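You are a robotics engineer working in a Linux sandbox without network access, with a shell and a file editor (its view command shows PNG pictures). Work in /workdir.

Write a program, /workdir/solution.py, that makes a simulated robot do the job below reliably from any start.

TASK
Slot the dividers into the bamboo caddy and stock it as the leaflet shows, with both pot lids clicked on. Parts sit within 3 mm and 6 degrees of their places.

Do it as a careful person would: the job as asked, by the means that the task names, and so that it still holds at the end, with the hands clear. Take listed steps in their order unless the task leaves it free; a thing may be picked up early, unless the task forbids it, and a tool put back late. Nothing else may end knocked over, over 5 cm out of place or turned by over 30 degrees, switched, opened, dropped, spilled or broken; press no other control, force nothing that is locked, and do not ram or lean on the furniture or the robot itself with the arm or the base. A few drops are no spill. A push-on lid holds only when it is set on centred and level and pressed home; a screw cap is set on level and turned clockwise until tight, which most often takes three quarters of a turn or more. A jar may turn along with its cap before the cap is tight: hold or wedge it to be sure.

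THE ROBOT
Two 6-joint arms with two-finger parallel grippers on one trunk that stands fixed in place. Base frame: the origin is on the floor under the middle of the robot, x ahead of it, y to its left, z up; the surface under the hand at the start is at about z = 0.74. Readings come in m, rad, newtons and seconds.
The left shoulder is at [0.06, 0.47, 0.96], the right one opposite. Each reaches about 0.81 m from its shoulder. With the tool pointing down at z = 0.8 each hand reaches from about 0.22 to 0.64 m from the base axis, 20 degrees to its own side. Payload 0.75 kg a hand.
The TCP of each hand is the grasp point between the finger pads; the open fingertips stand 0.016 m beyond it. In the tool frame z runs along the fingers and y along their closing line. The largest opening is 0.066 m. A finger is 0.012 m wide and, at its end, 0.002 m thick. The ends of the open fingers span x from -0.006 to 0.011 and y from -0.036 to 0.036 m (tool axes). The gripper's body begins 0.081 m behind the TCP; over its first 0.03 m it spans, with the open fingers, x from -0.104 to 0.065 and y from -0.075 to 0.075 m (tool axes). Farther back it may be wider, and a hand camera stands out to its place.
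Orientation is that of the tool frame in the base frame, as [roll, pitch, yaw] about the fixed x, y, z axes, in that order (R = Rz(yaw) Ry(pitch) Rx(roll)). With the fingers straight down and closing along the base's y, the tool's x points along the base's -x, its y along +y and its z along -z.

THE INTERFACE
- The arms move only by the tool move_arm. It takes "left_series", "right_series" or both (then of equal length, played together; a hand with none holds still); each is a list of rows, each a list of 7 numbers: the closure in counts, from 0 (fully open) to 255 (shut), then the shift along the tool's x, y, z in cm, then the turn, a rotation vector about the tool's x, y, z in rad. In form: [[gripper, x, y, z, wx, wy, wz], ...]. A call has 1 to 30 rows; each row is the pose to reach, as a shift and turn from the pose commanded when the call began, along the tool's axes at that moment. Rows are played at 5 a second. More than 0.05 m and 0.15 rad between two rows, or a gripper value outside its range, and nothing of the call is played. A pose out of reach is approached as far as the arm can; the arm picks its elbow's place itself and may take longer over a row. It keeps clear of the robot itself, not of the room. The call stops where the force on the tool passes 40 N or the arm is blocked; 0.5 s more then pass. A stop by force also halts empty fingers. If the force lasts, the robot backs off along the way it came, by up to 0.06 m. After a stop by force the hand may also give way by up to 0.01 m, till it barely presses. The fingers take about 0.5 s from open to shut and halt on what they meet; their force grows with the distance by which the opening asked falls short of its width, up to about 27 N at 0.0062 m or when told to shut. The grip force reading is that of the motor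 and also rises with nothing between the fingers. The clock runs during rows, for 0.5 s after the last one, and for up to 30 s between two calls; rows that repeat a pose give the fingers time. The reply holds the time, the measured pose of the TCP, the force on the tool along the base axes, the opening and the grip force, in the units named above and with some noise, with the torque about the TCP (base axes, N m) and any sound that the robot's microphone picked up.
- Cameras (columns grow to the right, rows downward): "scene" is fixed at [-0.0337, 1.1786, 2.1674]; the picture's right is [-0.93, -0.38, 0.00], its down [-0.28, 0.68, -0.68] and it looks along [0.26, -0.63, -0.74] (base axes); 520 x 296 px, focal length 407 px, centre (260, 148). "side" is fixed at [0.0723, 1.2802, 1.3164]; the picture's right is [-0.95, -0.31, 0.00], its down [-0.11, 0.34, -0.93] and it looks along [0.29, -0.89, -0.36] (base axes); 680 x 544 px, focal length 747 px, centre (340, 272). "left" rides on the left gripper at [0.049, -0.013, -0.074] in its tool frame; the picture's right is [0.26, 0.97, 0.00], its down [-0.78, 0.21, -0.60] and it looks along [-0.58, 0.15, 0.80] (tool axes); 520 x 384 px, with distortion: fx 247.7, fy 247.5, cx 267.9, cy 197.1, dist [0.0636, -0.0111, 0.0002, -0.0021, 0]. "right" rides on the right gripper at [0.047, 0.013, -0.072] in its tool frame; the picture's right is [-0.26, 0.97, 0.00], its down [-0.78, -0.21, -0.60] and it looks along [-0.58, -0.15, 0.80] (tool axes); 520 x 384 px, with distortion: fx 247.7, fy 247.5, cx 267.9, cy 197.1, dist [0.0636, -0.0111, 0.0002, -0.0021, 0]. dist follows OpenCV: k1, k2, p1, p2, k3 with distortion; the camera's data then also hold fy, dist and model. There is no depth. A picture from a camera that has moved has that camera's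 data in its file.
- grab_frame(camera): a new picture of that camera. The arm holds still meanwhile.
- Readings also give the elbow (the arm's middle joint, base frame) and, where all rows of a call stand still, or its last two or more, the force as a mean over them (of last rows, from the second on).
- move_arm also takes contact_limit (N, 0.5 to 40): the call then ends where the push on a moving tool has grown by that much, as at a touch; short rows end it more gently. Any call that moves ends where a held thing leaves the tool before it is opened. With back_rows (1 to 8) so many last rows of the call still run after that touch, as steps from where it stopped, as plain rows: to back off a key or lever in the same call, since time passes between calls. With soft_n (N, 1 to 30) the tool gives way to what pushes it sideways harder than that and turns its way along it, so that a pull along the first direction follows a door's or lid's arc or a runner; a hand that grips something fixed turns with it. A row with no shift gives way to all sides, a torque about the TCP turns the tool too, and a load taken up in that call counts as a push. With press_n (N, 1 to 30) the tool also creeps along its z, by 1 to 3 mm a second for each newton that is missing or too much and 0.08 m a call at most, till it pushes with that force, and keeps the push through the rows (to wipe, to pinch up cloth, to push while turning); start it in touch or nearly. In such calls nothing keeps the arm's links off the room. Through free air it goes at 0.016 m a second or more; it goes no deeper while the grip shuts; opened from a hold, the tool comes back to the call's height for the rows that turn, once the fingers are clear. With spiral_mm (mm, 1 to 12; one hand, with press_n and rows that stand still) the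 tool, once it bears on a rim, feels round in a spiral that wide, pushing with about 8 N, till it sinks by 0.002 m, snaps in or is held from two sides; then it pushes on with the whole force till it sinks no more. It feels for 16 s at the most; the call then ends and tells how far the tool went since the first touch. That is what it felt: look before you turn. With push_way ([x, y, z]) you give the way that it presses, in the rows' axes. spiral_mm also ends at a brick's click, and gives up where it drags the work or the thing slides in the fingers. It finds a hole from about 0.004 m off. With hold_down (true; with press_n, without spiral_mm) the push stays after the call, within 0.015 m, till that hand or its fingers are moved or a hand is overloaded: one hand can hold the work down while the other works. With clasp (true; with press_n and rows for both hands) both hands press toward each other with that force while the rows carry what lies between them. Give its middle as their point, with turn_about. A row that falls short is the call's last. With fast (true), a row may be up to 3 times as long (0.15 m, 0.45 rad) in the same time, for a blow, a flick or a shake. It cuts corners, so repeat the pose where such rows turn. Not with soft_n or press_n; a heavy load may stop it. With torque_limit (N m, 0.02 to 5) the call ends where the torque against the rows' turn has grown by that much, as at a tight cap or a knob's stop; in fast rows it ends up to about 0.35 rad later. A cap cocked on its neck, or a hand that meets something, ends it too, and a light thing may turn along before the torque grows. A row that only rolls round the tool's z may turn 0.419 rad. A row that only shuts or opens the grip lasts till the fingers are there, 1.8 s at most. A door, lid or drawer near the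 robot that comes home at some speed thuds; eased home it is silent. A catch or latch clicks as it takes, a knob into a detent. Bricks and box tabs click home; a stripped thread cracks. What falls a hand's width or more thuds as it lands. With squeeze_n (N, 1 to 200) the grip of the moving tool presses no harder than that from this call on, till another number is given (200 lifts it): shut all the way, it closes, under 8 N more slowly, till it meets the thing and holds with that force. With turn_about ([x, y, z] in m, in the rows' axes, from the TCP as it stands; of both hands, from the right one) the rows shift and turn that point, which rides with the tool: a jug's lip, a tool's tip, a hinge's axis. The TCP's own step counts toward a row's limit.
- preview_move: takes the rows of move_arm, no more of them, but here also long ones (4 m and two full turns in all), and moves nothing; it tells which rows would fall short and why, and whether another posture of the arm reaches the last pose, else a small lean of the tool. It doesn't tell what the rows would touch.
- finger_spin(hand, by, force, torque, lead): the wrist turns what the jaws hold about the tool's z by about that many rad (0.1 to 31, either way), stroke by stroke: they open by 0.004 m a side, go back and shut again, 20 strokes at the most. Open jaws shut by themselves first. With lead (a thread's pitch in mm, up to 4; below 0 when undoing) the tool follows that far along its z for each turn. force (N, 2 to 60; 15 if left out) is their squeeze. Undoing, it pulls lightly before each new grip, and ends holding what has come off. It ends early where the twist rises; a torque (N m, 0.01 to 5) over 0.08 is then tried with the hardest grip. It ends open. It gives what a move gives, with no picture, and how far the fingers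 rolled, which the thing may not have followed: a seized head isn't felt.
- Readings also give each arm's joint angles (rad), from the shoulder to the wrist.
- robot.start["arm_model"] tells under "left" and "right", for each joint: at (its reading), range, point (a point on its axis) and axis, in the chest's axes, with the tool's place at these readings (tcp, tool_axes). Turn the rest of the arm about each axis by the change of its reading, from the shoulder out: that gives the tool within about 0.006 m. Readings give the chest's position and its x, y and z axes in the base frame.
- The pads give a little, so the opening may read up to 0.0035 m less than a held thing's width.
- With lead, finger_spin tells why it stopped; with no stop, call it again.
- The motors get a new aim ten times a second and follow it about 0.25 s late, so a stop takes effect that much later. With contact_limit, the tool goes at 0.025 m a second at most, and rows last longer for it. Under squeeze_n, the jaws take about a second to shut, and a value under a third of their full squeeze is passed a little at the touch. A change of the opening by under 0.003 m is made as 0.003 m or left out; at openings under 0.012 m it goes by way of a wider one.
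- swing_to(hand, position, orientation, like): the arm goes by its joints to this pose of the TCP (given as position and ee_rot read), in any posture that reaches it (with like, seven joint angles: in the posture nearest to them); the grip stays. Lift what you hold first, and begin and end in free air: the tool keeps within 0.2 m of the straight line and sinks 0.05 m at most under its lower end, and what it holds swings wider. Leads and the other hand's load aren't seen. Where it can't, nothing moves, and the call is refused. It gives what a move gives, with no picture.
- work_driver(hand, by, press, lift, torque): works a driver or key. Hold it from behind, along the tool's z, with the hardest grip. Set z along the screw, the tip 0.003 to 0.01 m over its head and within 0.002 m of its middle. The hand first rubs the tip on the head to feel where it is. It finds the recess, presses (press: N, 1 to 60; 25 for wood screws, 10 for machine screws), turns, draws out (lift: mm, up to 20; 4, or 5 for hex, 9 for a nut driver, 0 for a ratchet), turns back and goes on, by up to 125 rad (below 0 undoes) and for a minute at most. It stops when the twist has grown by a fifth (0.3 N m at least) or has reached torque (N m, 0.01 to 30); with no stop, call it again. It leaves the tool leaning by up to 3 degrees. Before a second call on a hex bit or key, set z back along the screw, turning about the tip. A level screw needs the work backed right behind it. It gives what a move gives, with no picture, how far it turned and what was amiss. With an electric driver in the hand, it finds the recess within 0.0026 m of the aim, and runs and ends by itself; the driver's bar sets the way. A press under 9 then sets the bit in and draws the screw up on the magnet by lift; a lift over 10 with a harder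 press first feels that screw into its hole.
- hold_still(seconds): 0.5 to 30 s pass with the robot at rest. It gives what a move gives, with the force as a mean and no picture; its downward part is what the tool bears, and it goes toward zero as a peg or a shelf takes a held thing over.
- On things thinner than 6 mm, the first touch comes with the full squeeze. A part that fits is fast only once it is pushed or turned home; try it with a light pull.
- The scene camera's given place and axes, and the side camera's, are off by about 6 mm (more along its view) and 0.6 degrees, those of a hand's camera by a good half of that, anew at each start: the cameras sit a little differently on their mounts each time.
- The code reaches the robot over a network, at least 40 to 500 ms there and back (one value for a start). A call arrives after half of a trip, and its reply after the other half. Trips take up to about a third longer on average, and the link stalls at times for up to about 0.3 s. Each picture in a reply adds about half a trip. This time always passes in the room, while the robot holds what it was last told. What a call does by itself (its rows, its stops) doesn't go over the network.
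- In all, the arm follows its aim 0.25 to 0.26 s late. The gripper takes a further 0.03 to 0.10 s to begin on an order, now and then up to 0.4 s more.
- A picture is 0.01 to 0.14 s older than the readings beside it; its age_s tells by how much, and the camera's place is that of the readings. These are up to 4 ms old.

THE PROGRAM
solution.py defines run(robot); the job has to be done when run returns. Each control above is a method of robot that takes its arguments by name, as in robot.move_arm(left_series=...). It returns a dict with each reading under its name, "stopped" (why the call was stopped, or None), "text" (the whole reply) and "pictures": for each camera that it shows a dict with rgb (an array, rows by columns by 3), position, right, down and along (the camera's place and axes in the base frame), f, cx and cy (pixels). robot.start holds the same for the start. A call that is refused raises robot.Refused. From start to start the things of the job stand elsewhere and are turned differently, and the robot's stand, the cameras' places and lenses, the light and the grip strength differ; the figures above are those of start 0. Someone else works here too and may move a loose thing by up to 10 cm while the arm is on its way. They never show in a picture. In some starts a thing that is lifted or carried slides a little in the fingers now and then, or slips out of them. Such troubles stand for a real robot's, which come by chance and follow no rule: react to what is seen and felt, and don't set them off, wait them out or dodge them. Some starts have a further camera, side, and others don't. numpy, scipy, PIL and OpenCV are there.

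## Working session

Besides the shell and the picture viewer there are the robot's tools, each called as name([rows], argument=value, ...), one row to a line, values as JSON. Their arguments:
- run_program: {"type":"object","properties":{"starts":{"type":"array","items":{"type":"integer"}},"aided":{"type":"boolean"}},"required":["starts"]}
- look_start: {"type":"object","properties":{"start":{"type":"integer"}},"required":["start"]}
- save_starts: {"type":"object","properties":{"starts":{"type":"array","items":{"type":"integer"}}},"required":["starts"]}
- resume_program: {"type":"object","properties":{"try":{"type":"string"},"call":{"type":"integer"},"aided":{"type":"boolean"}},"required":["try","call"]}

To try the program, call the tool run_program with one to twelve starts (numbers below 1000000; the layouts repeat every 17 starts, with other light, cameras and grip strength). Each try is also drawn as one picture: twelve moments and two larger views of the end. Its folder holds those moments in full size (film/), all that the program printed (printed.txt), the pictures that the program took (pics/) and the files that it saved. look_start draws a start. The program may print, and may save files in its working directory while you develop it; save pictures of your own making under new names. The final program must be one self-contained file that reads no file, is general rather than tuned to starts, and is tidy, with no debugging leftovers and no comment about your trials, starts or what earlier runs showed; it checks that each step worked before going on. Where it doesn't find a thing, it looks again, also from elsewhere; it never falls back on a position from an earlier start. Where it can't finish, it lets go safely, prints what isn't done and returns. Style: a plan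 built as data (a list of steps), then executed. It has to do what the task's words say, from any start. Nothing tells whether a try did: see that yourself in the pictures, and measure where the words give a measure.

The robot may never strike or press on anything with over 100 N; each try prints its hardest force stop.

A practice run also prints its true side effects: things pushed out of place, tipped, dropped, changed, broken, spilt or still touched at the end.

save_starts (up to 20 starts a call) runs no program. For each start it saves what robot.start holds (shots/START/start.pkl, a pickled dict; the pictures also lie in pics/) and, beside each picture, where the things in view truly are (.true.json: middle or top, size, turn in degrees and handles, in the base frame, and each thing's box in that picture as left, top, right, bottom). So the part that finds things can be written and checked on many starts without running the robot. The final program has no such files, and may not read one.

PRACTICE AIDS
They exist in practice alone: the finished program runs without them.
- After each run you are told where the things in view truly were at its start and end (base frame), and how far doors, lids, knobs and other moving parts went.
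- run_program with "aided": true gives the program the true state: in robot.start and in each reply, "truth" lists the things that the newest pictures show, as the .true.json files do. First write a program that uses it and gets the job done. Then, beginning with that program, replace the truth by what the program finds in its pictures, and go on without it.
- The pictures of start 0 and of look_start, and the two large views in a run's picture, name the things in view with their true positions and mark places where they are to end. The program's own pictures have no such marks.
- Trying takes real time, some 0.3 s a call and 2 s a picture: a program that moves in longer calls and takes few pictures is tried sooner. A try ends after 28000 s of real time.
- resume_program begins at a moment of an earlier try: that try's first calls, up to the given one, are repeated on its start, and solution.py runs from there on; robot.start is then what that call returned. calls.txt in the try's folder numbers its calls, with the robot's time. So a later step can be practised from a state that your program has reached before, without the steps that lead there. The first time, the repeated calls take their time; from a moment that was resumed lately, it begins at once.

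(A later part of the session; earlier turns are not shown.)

run_program(starts=[17000,17001,17002,17003,17004,17005,17006,17007,17008,17009])

```text
start 17000: the program ran to its end; ended at 2330 s after 1182 calls; force stops 0; side effects: none; picture: runs/038_start17000/film.png
truly, at the start (base frame, m): bamboo caddy middle [0.489, 0.038, 0.762], turned 99.0 degrees; long divider middle [0.291, 0.063, 0.764], turned -89.0 degrees; short divider middle [0.28, 0.272, 0.764], turned -121.0 degrees; short divider middle [0.314, 0.251, 0.764], turned -121.0 degrees; short divider middle [0.349, 0.231, 0.764], turned -121.0 degrees; mini shampoo middle [0.395, -0.171, 0.785], turned 46.0 degrees; mini conditioner middle [0.519, -0.362, 0.785], turned 123.0 degrees; mini shower gel middle [0.42, -0.313, 0.785], turned -63.0 degrees; mini lotion middle [0.492, -0.219, 0.785], turned 17.0 degrees; swab pot middle [0.308, 0.453, 0.769], turned 145.0 degrees; cotton pad pot middle [0.542, 0.272, 0.769], turned -177.0 degrees; shower cap box middle [0.357, -0.003, 0.77], turned -101.0 degrees; bath cube box middle [0.337, -0.358, 0.77], turned 175.0 degrees; pot lid middle [0.485, 0.474, 0.754], turned -179.0 degrees; pot lid middle [0.369, 0.365, 0.754], turned 98.0 degrees; slotted rest middle [0.314, 0.251, 0.748], turned -121.0 degrees
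truly, at the end (base frame, m): bamboo caddy middle [0.491, 0.038, 0.762], turned 99.0 degrees; long divider middle [0.491, 0.038, 0.766], turned -81.0 degrees; short divider middle [0.482, 0.088, 0.766], turned -171.0 degrees; short divider middle [0.491, 0.038, 0.766], turned -171.0 degrees; short divider middle [0.499, -0.012, 0.766], turned -171.0 degrees; mini shampoo middle [0.478, -0.04, 0.793], turned 71.0 degrees; mini conditioner middle [0.47, 0.008, 0.793], turned 179.0 degrees; mini shower gel middle [0.463, 0.057, 0.793], turned -54.0 degrees; mini lotion middle [0.454, 0.11, 0.793], turned 86.0 degrees; swab pot middle [0.528, -0.033, 0.777], turned 38.0 degrees; cotton pad pot middle [0.503, 0.117, 0.777], turned 176.0 degrees; shower cap box middle [0.52, 0.016, 0.778], turned -81.0 degrees; bath cube box middle [0.512, 0.067, 0.778], turned -171.0 degrees; pot lid middle [0.503, 0.117, 0.813], turned 114.0 degrees; pot lid middle [0.528, -0.033, 0.813], turned 107.0 degrees; slotted rest middle [0.318, 0.248, 0.748], turned -121.0 degrees
Not done: shower gel on the caddy

start 17001: the program ran to its end; ended at 1878 s after 996 calls; force stops 0; side effects: none; picture: runs/038_start17001/film.png
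truly, at the start (base frame, m): bamboo caddy middle [0.458, 0.058, 0.762], turned -91.0 degrees; long divider middle [0.304, -0.049, 0.764], turned -101.0 degrees; short divider middle [0.277, 0.262, 0.764], turned -97.0 degrees; short divider middle [0.317, 0.257, 0.764], turned -97.0 degrees; short divider middle [0.356, 0.253, 0.764], turned -97.0 degrees; mini shampoo middle [0.329, -0.314, 0.785], turned -31.0 degrees; mini conditioner middle [0.416, -0.132, 0.785], turned -26.0 degrees; mini shower gel middle [0.438, -0.224, 0.785], turned -50.0 degrees; mini lotion middle [0.473, -0.3, 0.785], turned -109.0 degrees; swab pot middle [0.57, 0.277, 0.769], turned 96.0 degrees; cotton pad pot middle [0.608, 0.074, 0.769], turned -112.0 degrees; shower cap box middle [0.308, -0.207, 0.77], turned -60.0 degrees; bath cube box middle [0.496, -0.161, 0.77], turned 176.0 degrees; pot lid middle [0.513, 0.498, 0.754], turned -77.0 degrees; pot lid middle [0.443, 0.413, 0.754], turned 130.0 degrees; slotted rest middle [0.304, -0.049, 0.748], turned -101.0 degrees
truly, at the end (base frame, m): bamboo caddy middle [0.46, 0.056, 0.762], turned -90.0 degrees; long divider middle [0.461, 0.056, 0.766], turned -91.0 degrees; short divider middle [0.46, 0.006, 0.766], turned 180.0 degrees; short divider middle [0.461, 0.057, 0.766], turned 180.0 degrees; short divider middle [0.461, 0.107, 0.766], turned 180.0 degrees; mini shampoo middle [0.487, 0.132, 0.793], turned -31.0 degrees; mini conditioner middle [0.486, 0.08, 0.793], turned 18.0 degrees; mini shower gel middle [0.485, 0.032, 0.793], turned -5.0 degrees; mini lotion middle [0.485, -0.019, 0.793], turned -49.0 degrees; swab pot middle [0.436, 0.134, 0.777], turned 63.0 degrees; cotton pad pot middle [0.435, -0.019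, 0.777], turned -128.0 degrees; shower cap box middle [0.435, 0.082, 0.778], turned 0.0 degrees; bath cube box middle [0.435, 0.03, 0.778], turned 180.0 degrees; pot lid middle [0.435, -0.019, 0.813], turned -93.0 degrees; pot lid middle [0.436, 0.134, 0.813], turned 128.0 degrees; slotted rest middle [0.316, 0.258, 0.748], turned -97.0 degrees
Trying again, as the other hand was in the way of the long divider.
The caddy is stocked and both lids are clicked on.

start 17002: the program ran to its end; ended at 1620 s after 779 calls; force stops 0; side effects: none; picture: runs/038_start17002/film.png
truly, at the start (base frame, m): bamboo caddy middle [0.327, -0.036, 0.762], turned 90.0 degrees; long divider middle [0.213, -0.028, 0.764], turned -86.0 degrees; short divider middle [0.239, 0.172, 0.764], turned -106.0 degrees; short divider middle [0.278, 0.161, 0.764], turned -106.0 degrees; short divider middle [0.316, 0.15, 0.764], turned -106.0 degrees; mini shampoo middle [0.206, -0.173, 0.785], turned -157.0 degrees; mini conditioner middle [0.479, -0.235, 0.785], turned -17.0 degrees; mini shower gel middle [0.328, -0.426, 0.785], turned -161.0 degrees; mini lotion middle [0.28, -0.237, 0.785], turned -170.0 degrees; swab pot middle [0.506, 0.373, 0.769], turned 62.0 degrees; cotton pad pot middle [0.333, 0.411, 0.769], turned 93.0 degrees; shower cap box middle [0.506, -0.104, 0.77], turned 121.0 degrees; bath cube box middle [0.353, -0.205, 0.77], turned 30.0 degrees; pot lid middle [0.414, 0.21, 0.754], turned -16.0 degrees; pot lid middle [0.509, 0.092, 0.754], turned -112.0 degrees; slotted rest middle [0.278, 0.161, 0.748], turned -106.0 degrees
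truly, at the end (base frame, m): bamboo caddy middle [0.329, -0.041, 0.762], turned 91.0 degrees; long divider middle [0.328, -0.041, 0.766], turned -89.0 degrees; short divider middle [0.328, 0.01, 0.766], turned -179.0 degrees; short divider middle [0.329, -0.041, 0.766], turned -179.0 degrees; short divider middle [0.33, -0.092, 0.766], turned -179.0 degrees; mini shampoo middle [0.303, -0.117, 0.793], turned 173.0 degrees; mini conditioner middle [0.303, -0.065, 0.793], turned -2.0 degrees; mini shower gel middle [0.303, -0.015, 0.793], turned -101.0 degrees; mini lotion middle [0.301, 0.037, 0.793], turned 161.0 degrees; swab pot middle [0.354, -0.116, 0.777], turned 91.0 degrees; cotton pad pot middle [0.351, 0.036, 0.777], turned 71.0 degrees; shower cap box middle [0.355, -0.065, 0.778], turned 90.0 degrees; bath cube box middle [0.353, -0.015, 0.778], turned 1.0 degrees; pot lid middle [0.351, 0.036, 0.813], turned -59.0 degrees; pot lid middle [0.354, -0.116, 0.813], turned -117.0 degrees
Trying again, as the right arm was stopped: stopped in row 7 (right hand): the held thing left the tool; the commanded pose is now the measured one.
The caddy is stocked and both lids are clicked on.

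start 17003: the program ran to its end; ended at 2385 s after 1074 calls; force stops 0; side effects: none; picture: runs/038_start17003/film.png
truly, at the start (base frame, m): bamboo caddy middle [0.528, -0.021, 0.762], turned 81.0 degrees; long divider middle [0.314, 0.016, 0.764], turned -84.0 degrees; short divider middle [0.311, 0.238, 0.764], turned -83.0 degrees; short divider middle [0.35, 0.243, 0.764], turned -83.0 degrees; short divider middle [0.39, 0.247, 0.764], turned -83.0 degrees; mini shampoo middle [0.389, -0.202, 0.785], turned -69.0 degrees; mini conditioner middle [0.326, -0.346, 0.785], turned 145.0 degrees; mini shower gel middle [0.569, -0.222, 0.785], turned 31.0 degrees; mini lotion middle [0.451, -0.294, 0.785], turned 92.0 degrees; swab pot middle [0.487, 0.37, 0.769], turned 171.0 degrees; cotton pad pot middle [0.557, 0.192, 0.769], turned 146.0 degrees; shower cap box middle [0.369, -0.101, 0.77], turned -147.0 degrees; bath cube box middle [0.477, -0.208, 0.77], turned -46.0 degrees; pot lid middle [0.395, 0.042, 0.754], turned 18.0 degrees; pot lid middle [0.636, 0.292, 0.754], turned 52.0 degrees; slotted rest middle [0.35, 0.243, 0.748], turned -83.0 degrees
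truly, at the end (base frame, m): bamboo caddy middle [0.531, -0.025, 0.762], turned 81.0 degrees; long divider middle [0.53, -0.025, 0.766], turned -99.0 degrees; short divider middle [0.538, 0.025, 0.766], turned 171.0 degrees; short divider middle [0.53, -0.025, 0.766], turned 171.0 degrees; short divider middle [0.523, -0.076, 0.766], turned 171.0 degrees; mini shampoo middle [0.494, -0.096, 0.793], turned -91.0 degrees; mini conditioner middle [0.501, -0.048, 0.793], turned 137.0 degrees; mini shower gel middle [0.509, 0.003, 0.793], turned 37.0 degrees; mini lotion middle [0.516, 0.053, 0.793], turned 95.0 degrees; swab pot middle [0.544, -0.107, 0.777], turned 160.0 degrees; cotton pad pot middle [0.568, 0.045, 0.777], turned 108.0 degrees; shower cap box middle [0.551, -0.054, 0.778], turned 171.0 degrees; bath cube box middle [0.56, -0.004, 0.778], turned -99.0 degrees; pot lid middle [0.544, -0.107, 0.813], turned 27.0 degrees; pot lid middle [0.568, 0.045, 0.813], turned 43.0 degrees; slotted rest middle [0.348, 0.243, 0.748], turned -84.0 degrees
Trying again, as the short divider 3 doesn't go in.
Trying again, as the left arm was stopped: stopped in row 4 (left hand): the held thing left the tool; the commanded pose is now the measured one.
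The caddy is stocked and both lids are clicked on.

start 17004: the program ran to its end; ended at 1983 s after 889 calls; force stops 0; side effects: none; picture: runs/038_start17004/film.png
truly, at the start (base frame, m): bamboo caddy middle [0.518, 0.005, 0.762], turned 109.0 degrees; long divider middle [0.367, -0.01, 0.764], turned -75.0 degrees; short divider middle [0.359, 0.216, 0.764], turned -72.0 degrees; short divider middle [0.397, 0.228, 0.764], turned -72.0 degrees; short divider middle [0.435, 0.241, 0.764], turned -72.0 degrees; mini shampoo middle [0.677, 0.065, 0.785], turned -175.0 degrees; mini conditioner middle [0.506, -0.291, 0.785], turned -53.0 degrees; mini shower gel middle [0.654, -0.094, 0.785], turned 13.0 degrees; mini lotion middle [0.64, -0.373, 0.785], turned 110.0 degrees; swab pot middle [0.632, 0.188, 0.769], turned 96.0 degrees; cotton pad pot middle [0.549, 0.234, 0.769], turned -116.0 degrees; shower cap box middle [0.378, -0.435, 0.77], turned 72.0 degrees; bath cube box middle [0.428, -0.191, 0.77], turned -12.0 degrees; pot lid middle [0.72, 0.281, 0.754], turned -166.0 degrees; pot lid middle [0.574, 0.302, 0.754], turned 79.0 degrees; slotted rest middle [0.397, 0.228, 0.748], turned -72.0 degrees
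truly, at the end (base frame, m): bamboo caddy middle [0.526, 0.012, 0.762], turned 108.0 degrees; long divider middle [0.525, 0.011, 0.766], turned -72.0 degrees; short divider middle [0.51, 0.06, 0.766], turned -162.0 degrees; short divider middle [0.525, 0.012, 0.766], turned -162.0 degrees; short divider middle [0.541, -0.037, 0.766], turned -163.0 degrees; mini shampoo middle [0.524, -0.07, 0.793], turned -173.0 degrees; mini conditioner middle [0.509, -0.02, 0.793], turned -5.0 degrees; mini shower gel middle [0.494, 0.027, 0.793], turned 15.0 degrees; mini lotion middle [0.476, 0.076, 0.793], turned 173.0 degrees; swab pot middle [0.572, -0.055, 0.777], turned 84.0 degrees; cotton pad pot middle [0.525, 0.093, 0.777], turned -111.0 degrees; shower cap box middle [0.558, -0.005, 0.778], turned -163.0 degrees; bath cube box middle [0.541, 0.044, 0.778], turned 18.0 degrees; pot lid middle [0.525, 0.093, 0.813], turned 153.0 degrees; pot lid middle [0.572, -0.055, 0.813], turned 1.0 degrees; slotted rest middle [0.397, 0.229, 0.748], turned -71.0 degrees
The caddy is stocked and both lids are clicked on.

start 17005: the program ran to its end; ended at 2783 s after 1483 calls; force stops 0; side effects: none; picture: runs/038_start17005/film.png
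truly, at the start (base frame, m): bamboo caddy middle [0.409, 0.08, 0.762], turned -90.0 degrees; long divider middle [0.218, 0.014, 0.764], turned -82.0 degrees; short divider middle [0.249, 0.365, 0.764], turned -116.0 degrees; short divider middle [0.285, 0.348, 0.764], turned -116.0 degrees; short divider middle [0.321, 0.33, 0.764], turned -116.0 degrees; mini shampoo middle [0.314, -0.335, 0.785], turned -9.0 degrees; mini conditioner middle [0.369, -0.077, 0.785], turned -70.0 degrees; mini shower gel middle [0.518, 0.048, 0.785], turned 13.0 degrees; mini lotion middle [0.441, -0.14, 0.785], turned 171.0 degrees; swab pot middle [0.539, 0.155, 0.769], turned 53.0 degrees; cotton pad pot middle [0.29, 0.15, 0.769], turned -83.0 degrees; shower cap box middle [0.507, -0.065, 0.77], turned -179.0 degrees; bath cube box middle [0.397, -0.221, 0.77], turned 85.0 degrees; pot lid middle [0.476, 0.31, 0.754], turned 150.0 degrees; pot lid middle [0.536, 0.233, 0.754], turned 176.0 degrees; slotted rest middle [0.218, 0.014, 0.748], turned -82.0 degrees
truly, at the end (base frame, m): bamboo caddy middle [0.411, 0.078, 0.762], turned -90.0 degrees; long divider middle [0.412, 0.078, 0.766], turned -90.0 degrees; short divider middle [0.412, 0.027, 0.766], turned 180.0 degrees; short divider middle [0.412, 0.078, 0.766], turned 180.0 degrees; short divider middle [0.412, 0.129, 0.766], turned 180.0 degrees; mini shampoo middle [0.437, 0.152, 0.793], turned -9.0 degrees; mini conditioner middle [0.438, 0.104, 0.793], turned -83.0 degrees; mini shower gel middle [0.44, 0.051, 0.793], turned 41.0 degrees; mini lotion middle [0.436, 0.001, 0.793], turned -174.0 degrees; swab pot middle [0.387, 0.155, 0.777], turned 53.0 degrees; cotton pad pot middle [0.385, 0.0, 0.777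], turned -116.0 degrees; shower cap box middle [0.386, 0.103, 0.778], turned -180.0 degrees; bath cube box middle [0.386, 0.051, 0.778], turned 91.0 degrees; pot lid middle [0.385, 0.0, 0.813], turned 134.0 degrees; pot lid middle [0.387, 0.155, 0.813], turned 178.0 degrees; slotted rest middle [0.284, 0.349, 0.748], turned -117.0 degrees
Trying again, as the shower cap box isn't where it was.
The caddy is stocked and both lids are clicked on.

start 17006: the program ran to its end; ended at 2279 s after 1183 calls; force stops 0; side effects: none; picture: runs/038_start17006/film.png
truly, at the start (base frame, m): bamboo caddy middle [0.384, -0.047, 0.762], turned -78.0 degrees; long divider middle [0.228, 0.042, 0.764], turned -102.0 degrees; short divider middle [0.273, 0.249, 0.764], turned -86.0 degrees; short divider middle [0.313, 0.252, 0.764], turned -86.0 degrees; short divider middle [0.353, 0.254, 0.764], turned -86.0 degrees; mini shampoo middle [0.585, -0.212, 0.785], turned 41.0 degrees; mini conditioner middle [0.519, -0.111, 0.785], turned 36.0 degrees; mini shower gel middle [0.442, -0.434, 0.785], turned -176.0 degrees; mini lotion middle [0.571, -0.028, 0.785], turned 147.0 degrees; swab pot middle [0.36, 0.117, 0.769], turned 4.0 degrees; cotton pad pot middle [0.523, 0.044, 0.769], turned 121.0 degrees; shower cap box middle [0.399, -0.248, 0.77], turned 123.0 degrees; bath cube box middle [0.302, -0.291, 0.77], turned -161.0 degrees; pot lid middle [0.364, 0.364, 0.754], turned -104.0 degrees; pot lid middle [0.482, 0.255, 0.754], turned -145.0 degrees; slotted rest middle [0.313, 0.252, 0.748], turned -86.0 degrees
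truly, at the end (base frame, m): bamboo caddy middle [0.382, -0.053, 0.762], turned -78.0 degrees; long divider middle [0.383, -0.052, 0.766], turned -78.0 degrees; short divider middle [0.393, -0.102, 0.766], turned -169.0 degrees; short divider middle [0.382, -0.053, 0.766], turned -169.0 degrees; short divider middle [0.372, -0.003, 0.766], turned -169.0 degrees; mini shampoo middle [0.392, 0.028, 0.793], turned 80.0 degrees; mini conditioner middle [0.402, -0.022, 0.793], turned 48.0 degrees; mini shower gel middle [0.413, -0.072, 0.793], turned -165.0 degrees; mini lotion middle [0.423, -0.123, 0.793], turned -172.0 degrees; swab pot middle [0.342, 0.019, 0.777], turned -22.0 degrees; cotton pad pot middle [0.372, -0.133, 0.777], turned 142.0 degrees; shower cap box middle [0.353, -0.033, 0.778], turned 101.0 degrees; bath cube box middle [0.361, -0.082, 0.778], turned -168.0 degrees; pot lid middle [0.372, -0.133, 0.813], turned 177.0 degrees; pot lid middle [0.342, 0.019, 0.813], turned 167.0 degrees; slotted rest middle [0.312, 0.252, 0.748], turned -86.0 degrees
Trying again, as the short divider 1 sticks on its way down.
Trying again, as the short divider 1 has slid too far in the fingers.
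The caddy is stocked and both lids are clicked on.

start 17007: the program ran to its end; ended at 1191 s after 642 calls; force stops 0; side effects: none; picture: runs/038_start17007/film.png
truly, at the start (base frame, m): bamboo caddy middle [0.471, -0.005, 0.762], turned 170.0 degrees; long divider middle [0.284, -0.107, 0.764], turned -95.0 degrees; short divider middle [0.309, 0.203, 0.764], turned -123.0 degrees; short divider middle [0.342, 0.181, 0.764], turned -123.0 degrees; short divider middle [0.376, 0.16, 0.764], turned -123.0 degrees; mini shampoo middle [0.489, -0.237, 0.785], turned 46.0 degrees; mini conditioner middle [0.582, -0.414, 0.785], turned -151.0 degrees; mini shower gel middle [0.407, -0.203, 0.785], turned -14.0 degrees; mini lotion middle [0.364, -0.505, 0.785], turned -160.0 degrees; swab pot middle [0.364, 0.37, 0.769], turned -128.0 degrees; cotton pad pot middle [0.55, 0.156, 0.769], turned -173.0 degrees; shower cap box middle [0.411, -0.407, 0.77], turned -21.0 degrees; bath cube box middle [0.491, -0.137, 0.77], turned 26.0 degrees; pot lid middle [0.637, 0.201, 0.754], turned 82.0 degrees; pot lid middle [0.61, 0.336, 0.754], turned -155.0 degrees; slotted rest middle [0.284, -0.107, 0.748], turned -95.0 degrees
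truly, at the end (base frame, m): bamboo caddy middle [0.471, -0.005, 0.762], turned 170.0 degrees; long divider middle [0.471, -0.005, 0.766], turned -10.0 degrees; short divider middle [0.421, 0.004, 0.766], turned -100.0 degrees; short divider middle [0.472, -0.006, 0.766], turned -100.0 degrees; short divider middle [0.521, -0.014, 0.766], turned -100.0 degrees; mini shampoo middle [0.543, -0.043, 0.793], turned 81.0 degrees; mini conditioner middle [0.492, -0.035, 0.793], turned -100.0 degrees; mini shower gel middle [0.441, -0.026, 0.793], turned 6.0 degrees; mini lotion middle [0.392, -0.016, 0.793], turned -65.0 degrees; swab pot middle [0.551, 0.004, 0.777], turned 176.0 degrees; cotton pad pot middle [0.4, 0.034, 0.777], turned 162.0 degrees; shower cap box middle [0.5, 0.016, 0.778], turned 79.0 degrees; bath cube box middle [0.45, 0.026, 0.778], turned -10.0 degrees; pot lid middle [0.551, 0.004, 0.813], turned 83.0 degrees; pot lid middle [0.4, 0.034, 0.813], turned 134.0 degrees; slotted rest middle [0.341, 0.182, 0.748], turned -123.0 degrees
The caddy is stocked and both lids are clicked on.

start 17008: the program ran to its end; ended at 1512 s after 792 calls; force stops 0; side effects: none; picture: runs/038_start17008/film.png
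truly, at the start (base frame, m): bamboo caddy middle [0.469, 0.159, 0.762], turned 12.0 degrees; long divider middle [0.23, 0.034, 0.764], turned -84.0 degrees; short divider middle [0.289, 0.305, 0.764], turned -66.0 degrees; short divider middle [0.325, 0.321, 0.764], turned -66.0 degrees; short divider middle [0.362, 0.337, 0.764], turned -66.0 degrees; mini shampoo middle [0.234, -0.222, 0.785], turned -177.0 degrees; mini conditioner middle [0.478, -0.185, 0.785], turned -122.0 degrees; mini shower gel middle [0.362, -0.238, 0.785], turned -12.0 degrees; mini lotion middle [0.408, -0.027, 0.785], turned 8.0 degrees; swab pot middle [0.571, 0.417, 0.769], turned -167.0 degrees; cotton pad pot middle [0.479, 0.552, 0.769], turned -118.0 degrees; shower cap box middle [0.356, -0.094, 0.77], turned 11.0 degrees; bath cube box middle [0.304, 0.011, 0.77], turned 161.0 degrees; pot lid middle [0.259, 0.431, 0.754], turned 115.0 degrees; pot lid middle [0.511, 0.347, 0.754], turned -111.0 degrees; slotted rest middle [0.23, 0.034, 0.748], turned -84.0 degrees
truly, at the end (base frame, m): bamboo caddy middle [0.47, 0.157, 0.762], turned 12.0 degrees; long divider middle [0.47, 0.157, 0.766], turned 12.0 degrees; short divider middle [0.52, 0.167, 0.766], turned -78.0 degrees; short divider middle [0.42, 0.147, 0.766], turned -78.0 degrees; short divider middle [0.47, 0.157, 0.766], turned -78.0 degrees; mini shampoo middle [0.389, 0.166, 0.793], turned -104.0 degrees; mini conditioner middle [0.439, 0.176, 0.793], turned -36.0 degrees; mini shower gel middle [0.489, 0.187, 0.793], turned 75.0 degrees; mini lotion middle [0.539, 0.198, 0.793], turned 65.0 degrees; swab pot middle [0.399, 0.116, 0.777], turned 160.0 degrees; cotton pad pot middle [0.55, 0.147, 0.777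], turned 167.0 degrees; shower cap box middle [0.45, 0.126, 0.778], turned 12.0 degrees; bath cube box middle [0.501, 0.136, 0.778], turned -168.0 degrees; pot lid middle [0.55, 0.147, 0.813], turned 140.0 degrees; pot lid middle [0.399, 0.116, 0.813], turned -157.0 degrees; slotted rest middle [0.327, 0.322, 0.748], turned -66.0 degrees
The caddy is stocked and both lids are clicked on.

start 17009: the program ran to its end; ended at 2697 s after 1374 calls; force stops 0; side effects: none; picture: runs/038_start17009/film.png
truly, at the start (base frame, m): bamboo caddy middle [0.415, 0.154, 0.762], turned -95.0 degrees; long divider middle [0.229, 0.132, 0.764], turned -87.0 degrees; short divider middle [0.268, 0.362, 0.764], turned -92.0 degrees; short divider middle [0.308, 0.361, 0.764], turned -92.0 degrees; short divider middle [0.348, 0.359, 0.764], turned -92.0 degrees; mini shampoo middle [0.388, -0.123, 0.785], turned -76.0 degrees; mini conditioner middle [0.28, -0.208, 0.785], turned -95.0 degrees; mini shower gel middle [0.325, -0.298, 0.785], turned 55.0 degrees; mini lotion middle [0.545, 0.204, 0.785], turned -46.0 degrees; swab pot middle [0.493, 0.485, 0.769], turned 117.0 degrees; cotton pad pot middle [0.279, 0.564, 0.769], turned 71.0 degrees; shower cap box middle [0.28, -0.015, 0.77], turned 128.0 degrees; bath cube box middle [0.489, -0.183, 0.77], turned -149.0 degrees; pot lid middle [0.322, 0.491, 0.754], turned -44.0 degrees; pot lid middle [0.518, 0.34, 0.754], turned -175.0 degrees; slotted rest middle [0.229, 0.132, 0.748], turned -87.0 degrees
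truly, at the end (base frame, m): bamboo caddy middle [0.416, 0.152, 0.762], turned -95.0 degrees; long divider middle [0.417, 0.152, 0.766], turned -95.0 degrees; short divider middle [0.412, 0.101, 0.766], turned 175.0 degrees; short divider middle [0.417, 0.152, 0.766], turned 175.0 degrees; short divider middle [0.421, 0.203, 0.766], turned 175.0 degrees; mini shampoo middle [0.449, 0.225, 0.793], turned -5.0 degrees; mini conditioner middle [0.444, 0.174, 0.793], turned -116.0 degrees; mini shower gel middle [0.44, 0.125, 0.793], turned 49.0 degrees; mini lotion middle [0.436, 0.072, 0.793], turned -69.0 degrees; swab pot middle [0.397, 0.231, 0.777], turned 53.0 degrees; cotton pad pot middle [0.384, 0.079, 0.777], turned -24.0 degrees; shower cap box middle [0.394, 0.178, 0.778], turned 175.0 degrees; bath cube box middle [0.388, 0.126, 0.778], turned 85.0 degrees; pot lid middle [0.384, 0.079, 0.813], turned -155.0 degrees; pot lid middle [0.397, 0.231, 0.813], turned 151.0 degrees; slotted rest middle [0.313, 0.36, 0.748], turned -93.0 degrees
Not done: bath cube box on the caddy
```

```bash
cd /workdir && cat dev/ev.py && python dev/ev.py <<'EOF'
17000 491 38 99  482 88 491 38 499 -12  478 -40 470 8 463 57 454 110 528 -33 503 117 520 16 512 67 -81 -171
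17001 460 56 -90  460 6 461 57 461 107  487 132 486 80 485 32 485 -19 436 134 435 -19 435 82 435 30 0 180
17002 329 -41 91  328 10 329 -41 330 -92  303 -117 303 -65 303 -15 301 37 354 -116 351 36 355 -65 353 -15 90 1
17003 531 -25 81  538 25 530 -25 523 -76  494 -96 501 -48 509 3 516 53 544 -107 568 45 551 -54 560 -4 171 -99
17004 526 12 108  510 60 525 12 541 -37  524 -70 509 -20 494 27 476 76 572 -55 525 93 558 -5 541 44 -163 18
17005 411 78 -90  412 27 412 78 412 129  437 152 438 104 440 51 436 1 387 155 385 0 386 103 386 51 -180 91
17006 382 -53 -78  393 -102 382 -53 372 -3  392 28 402 -22 413 -72 423 -123 342 19 372 -133 353 -33 361 -82 101 -168
17007 471 -5 170  421 4 472 -6 521 -14  543 -43 492 -35 441 -26 392 -16 551 4 400 34 500 16 450 26 79 -10
17008 470 157 12  520 167 420 147 470 157  389 166 439 176 489 187 539 198 399 116 550 147 450 126 501 136 12 -168
17009 416 152 -95  412 101 417 152 421 203  449 225 444 174 440 125 436 72 397 231 384 79 394 178 388 126 175 85
EOF
wc -l src/*.py
```

```text
import sys,numpy as np
# start: caddy x y yaw; 3 short x y; shampoo cond gel lotion swab pad capbox cube (x y each), box yaws
for l in sys.stdin:
    v=np.array(l.split(),float)
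    if not len(v): continue
    c,yaw,S,P,B=v[1:3],np.radians(v[3]),v[4:10].reshape(3,2),v[10:26].reshape(8,2),v[26:28]
    W=np.array([(-76.5,25.5),(-25.5,25.5),(25.5,25.5),(76.5,25.5),(-76.5,-25.5),(76.5,-25.5),(-25.5,-25.5),(25.5,-25.5)])
    R=np.array([[np.cos(yaw),-np.sin(yaw)],[np.sin(yaw),np.cos(yaw)]])
    e=np.hypot(*((P-c)@R-W).T);s=(S-c)@R;s=s[np.argsort(s[:,0])]-[(-51,0),(0,0),(51,0)]
    print(int(v[0]),'div',np.hypot(*s.T).round(1),'items',e.round(1),'box yaw',(B-v[3]+45)%90-45)
17000 div [0.4 0.  1.1] items [1.6 0.8 2.5 0.5 0.6 1.3 0.8 0.3] box yaw [0. 0.]
17001 div [1.  1.4 1. ] items [1.6 1.6 1.6 1.6 2.1 1.6 0.7 0.7] box yaw [0. 0.]
17002 div [0.1 0.  0.1] items [2.1 2.2 1.  2.3 2.1 2.2 1.1 1.1] box yaw [-1.  0.]
17003 div [0.6 1.  1. ] items [0.6 2.  1.4 2.4 2.5 1.6 1.2 0.3] box yaw [0. 0.]
17004 div [0.9 1.  0.6] items [1.9 0.6 1.4 2.3 2.8 1.7 0.6 1.4] box yaw [-1.  0.]
17005 div [1. 1. 1.] items [2.5 1.6 3.8 0.7 1.6 1.6 0.7 1.6] box yaw [0. 1.]
17006 div [0.6 0.  1. ] items [1.3 0.8 1.  0.5 2.6 1.  1.3 1.8] box yaw [-1.  0.]
17007 div [0.3 1.4 0.3] items [1.2 0.6 0.6 1.1 2.8 0.6 0.6 1.5] box yaw [-1.  0.]
17008 div [0.6 0.  0.6] items [0.9 1.  0.7 0.5 1.5 1.  0.8 1.6] box yaw [0. 0.]
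17009 div [0.6 1.  0.5] items [1.4 1.2 1.  2.  0.6 1.  2.  2.8] box yaw [0. 0.]
   141 src/a_geometry.py
   164 src/b_shapes.py
   462 src/c_vision.py
   347 src/d_search.py
   166 src/e_arm.py
   409 src/f_planning.py
    41 src/g_plan.py
   594 src/h_job.py
  2324 total
```

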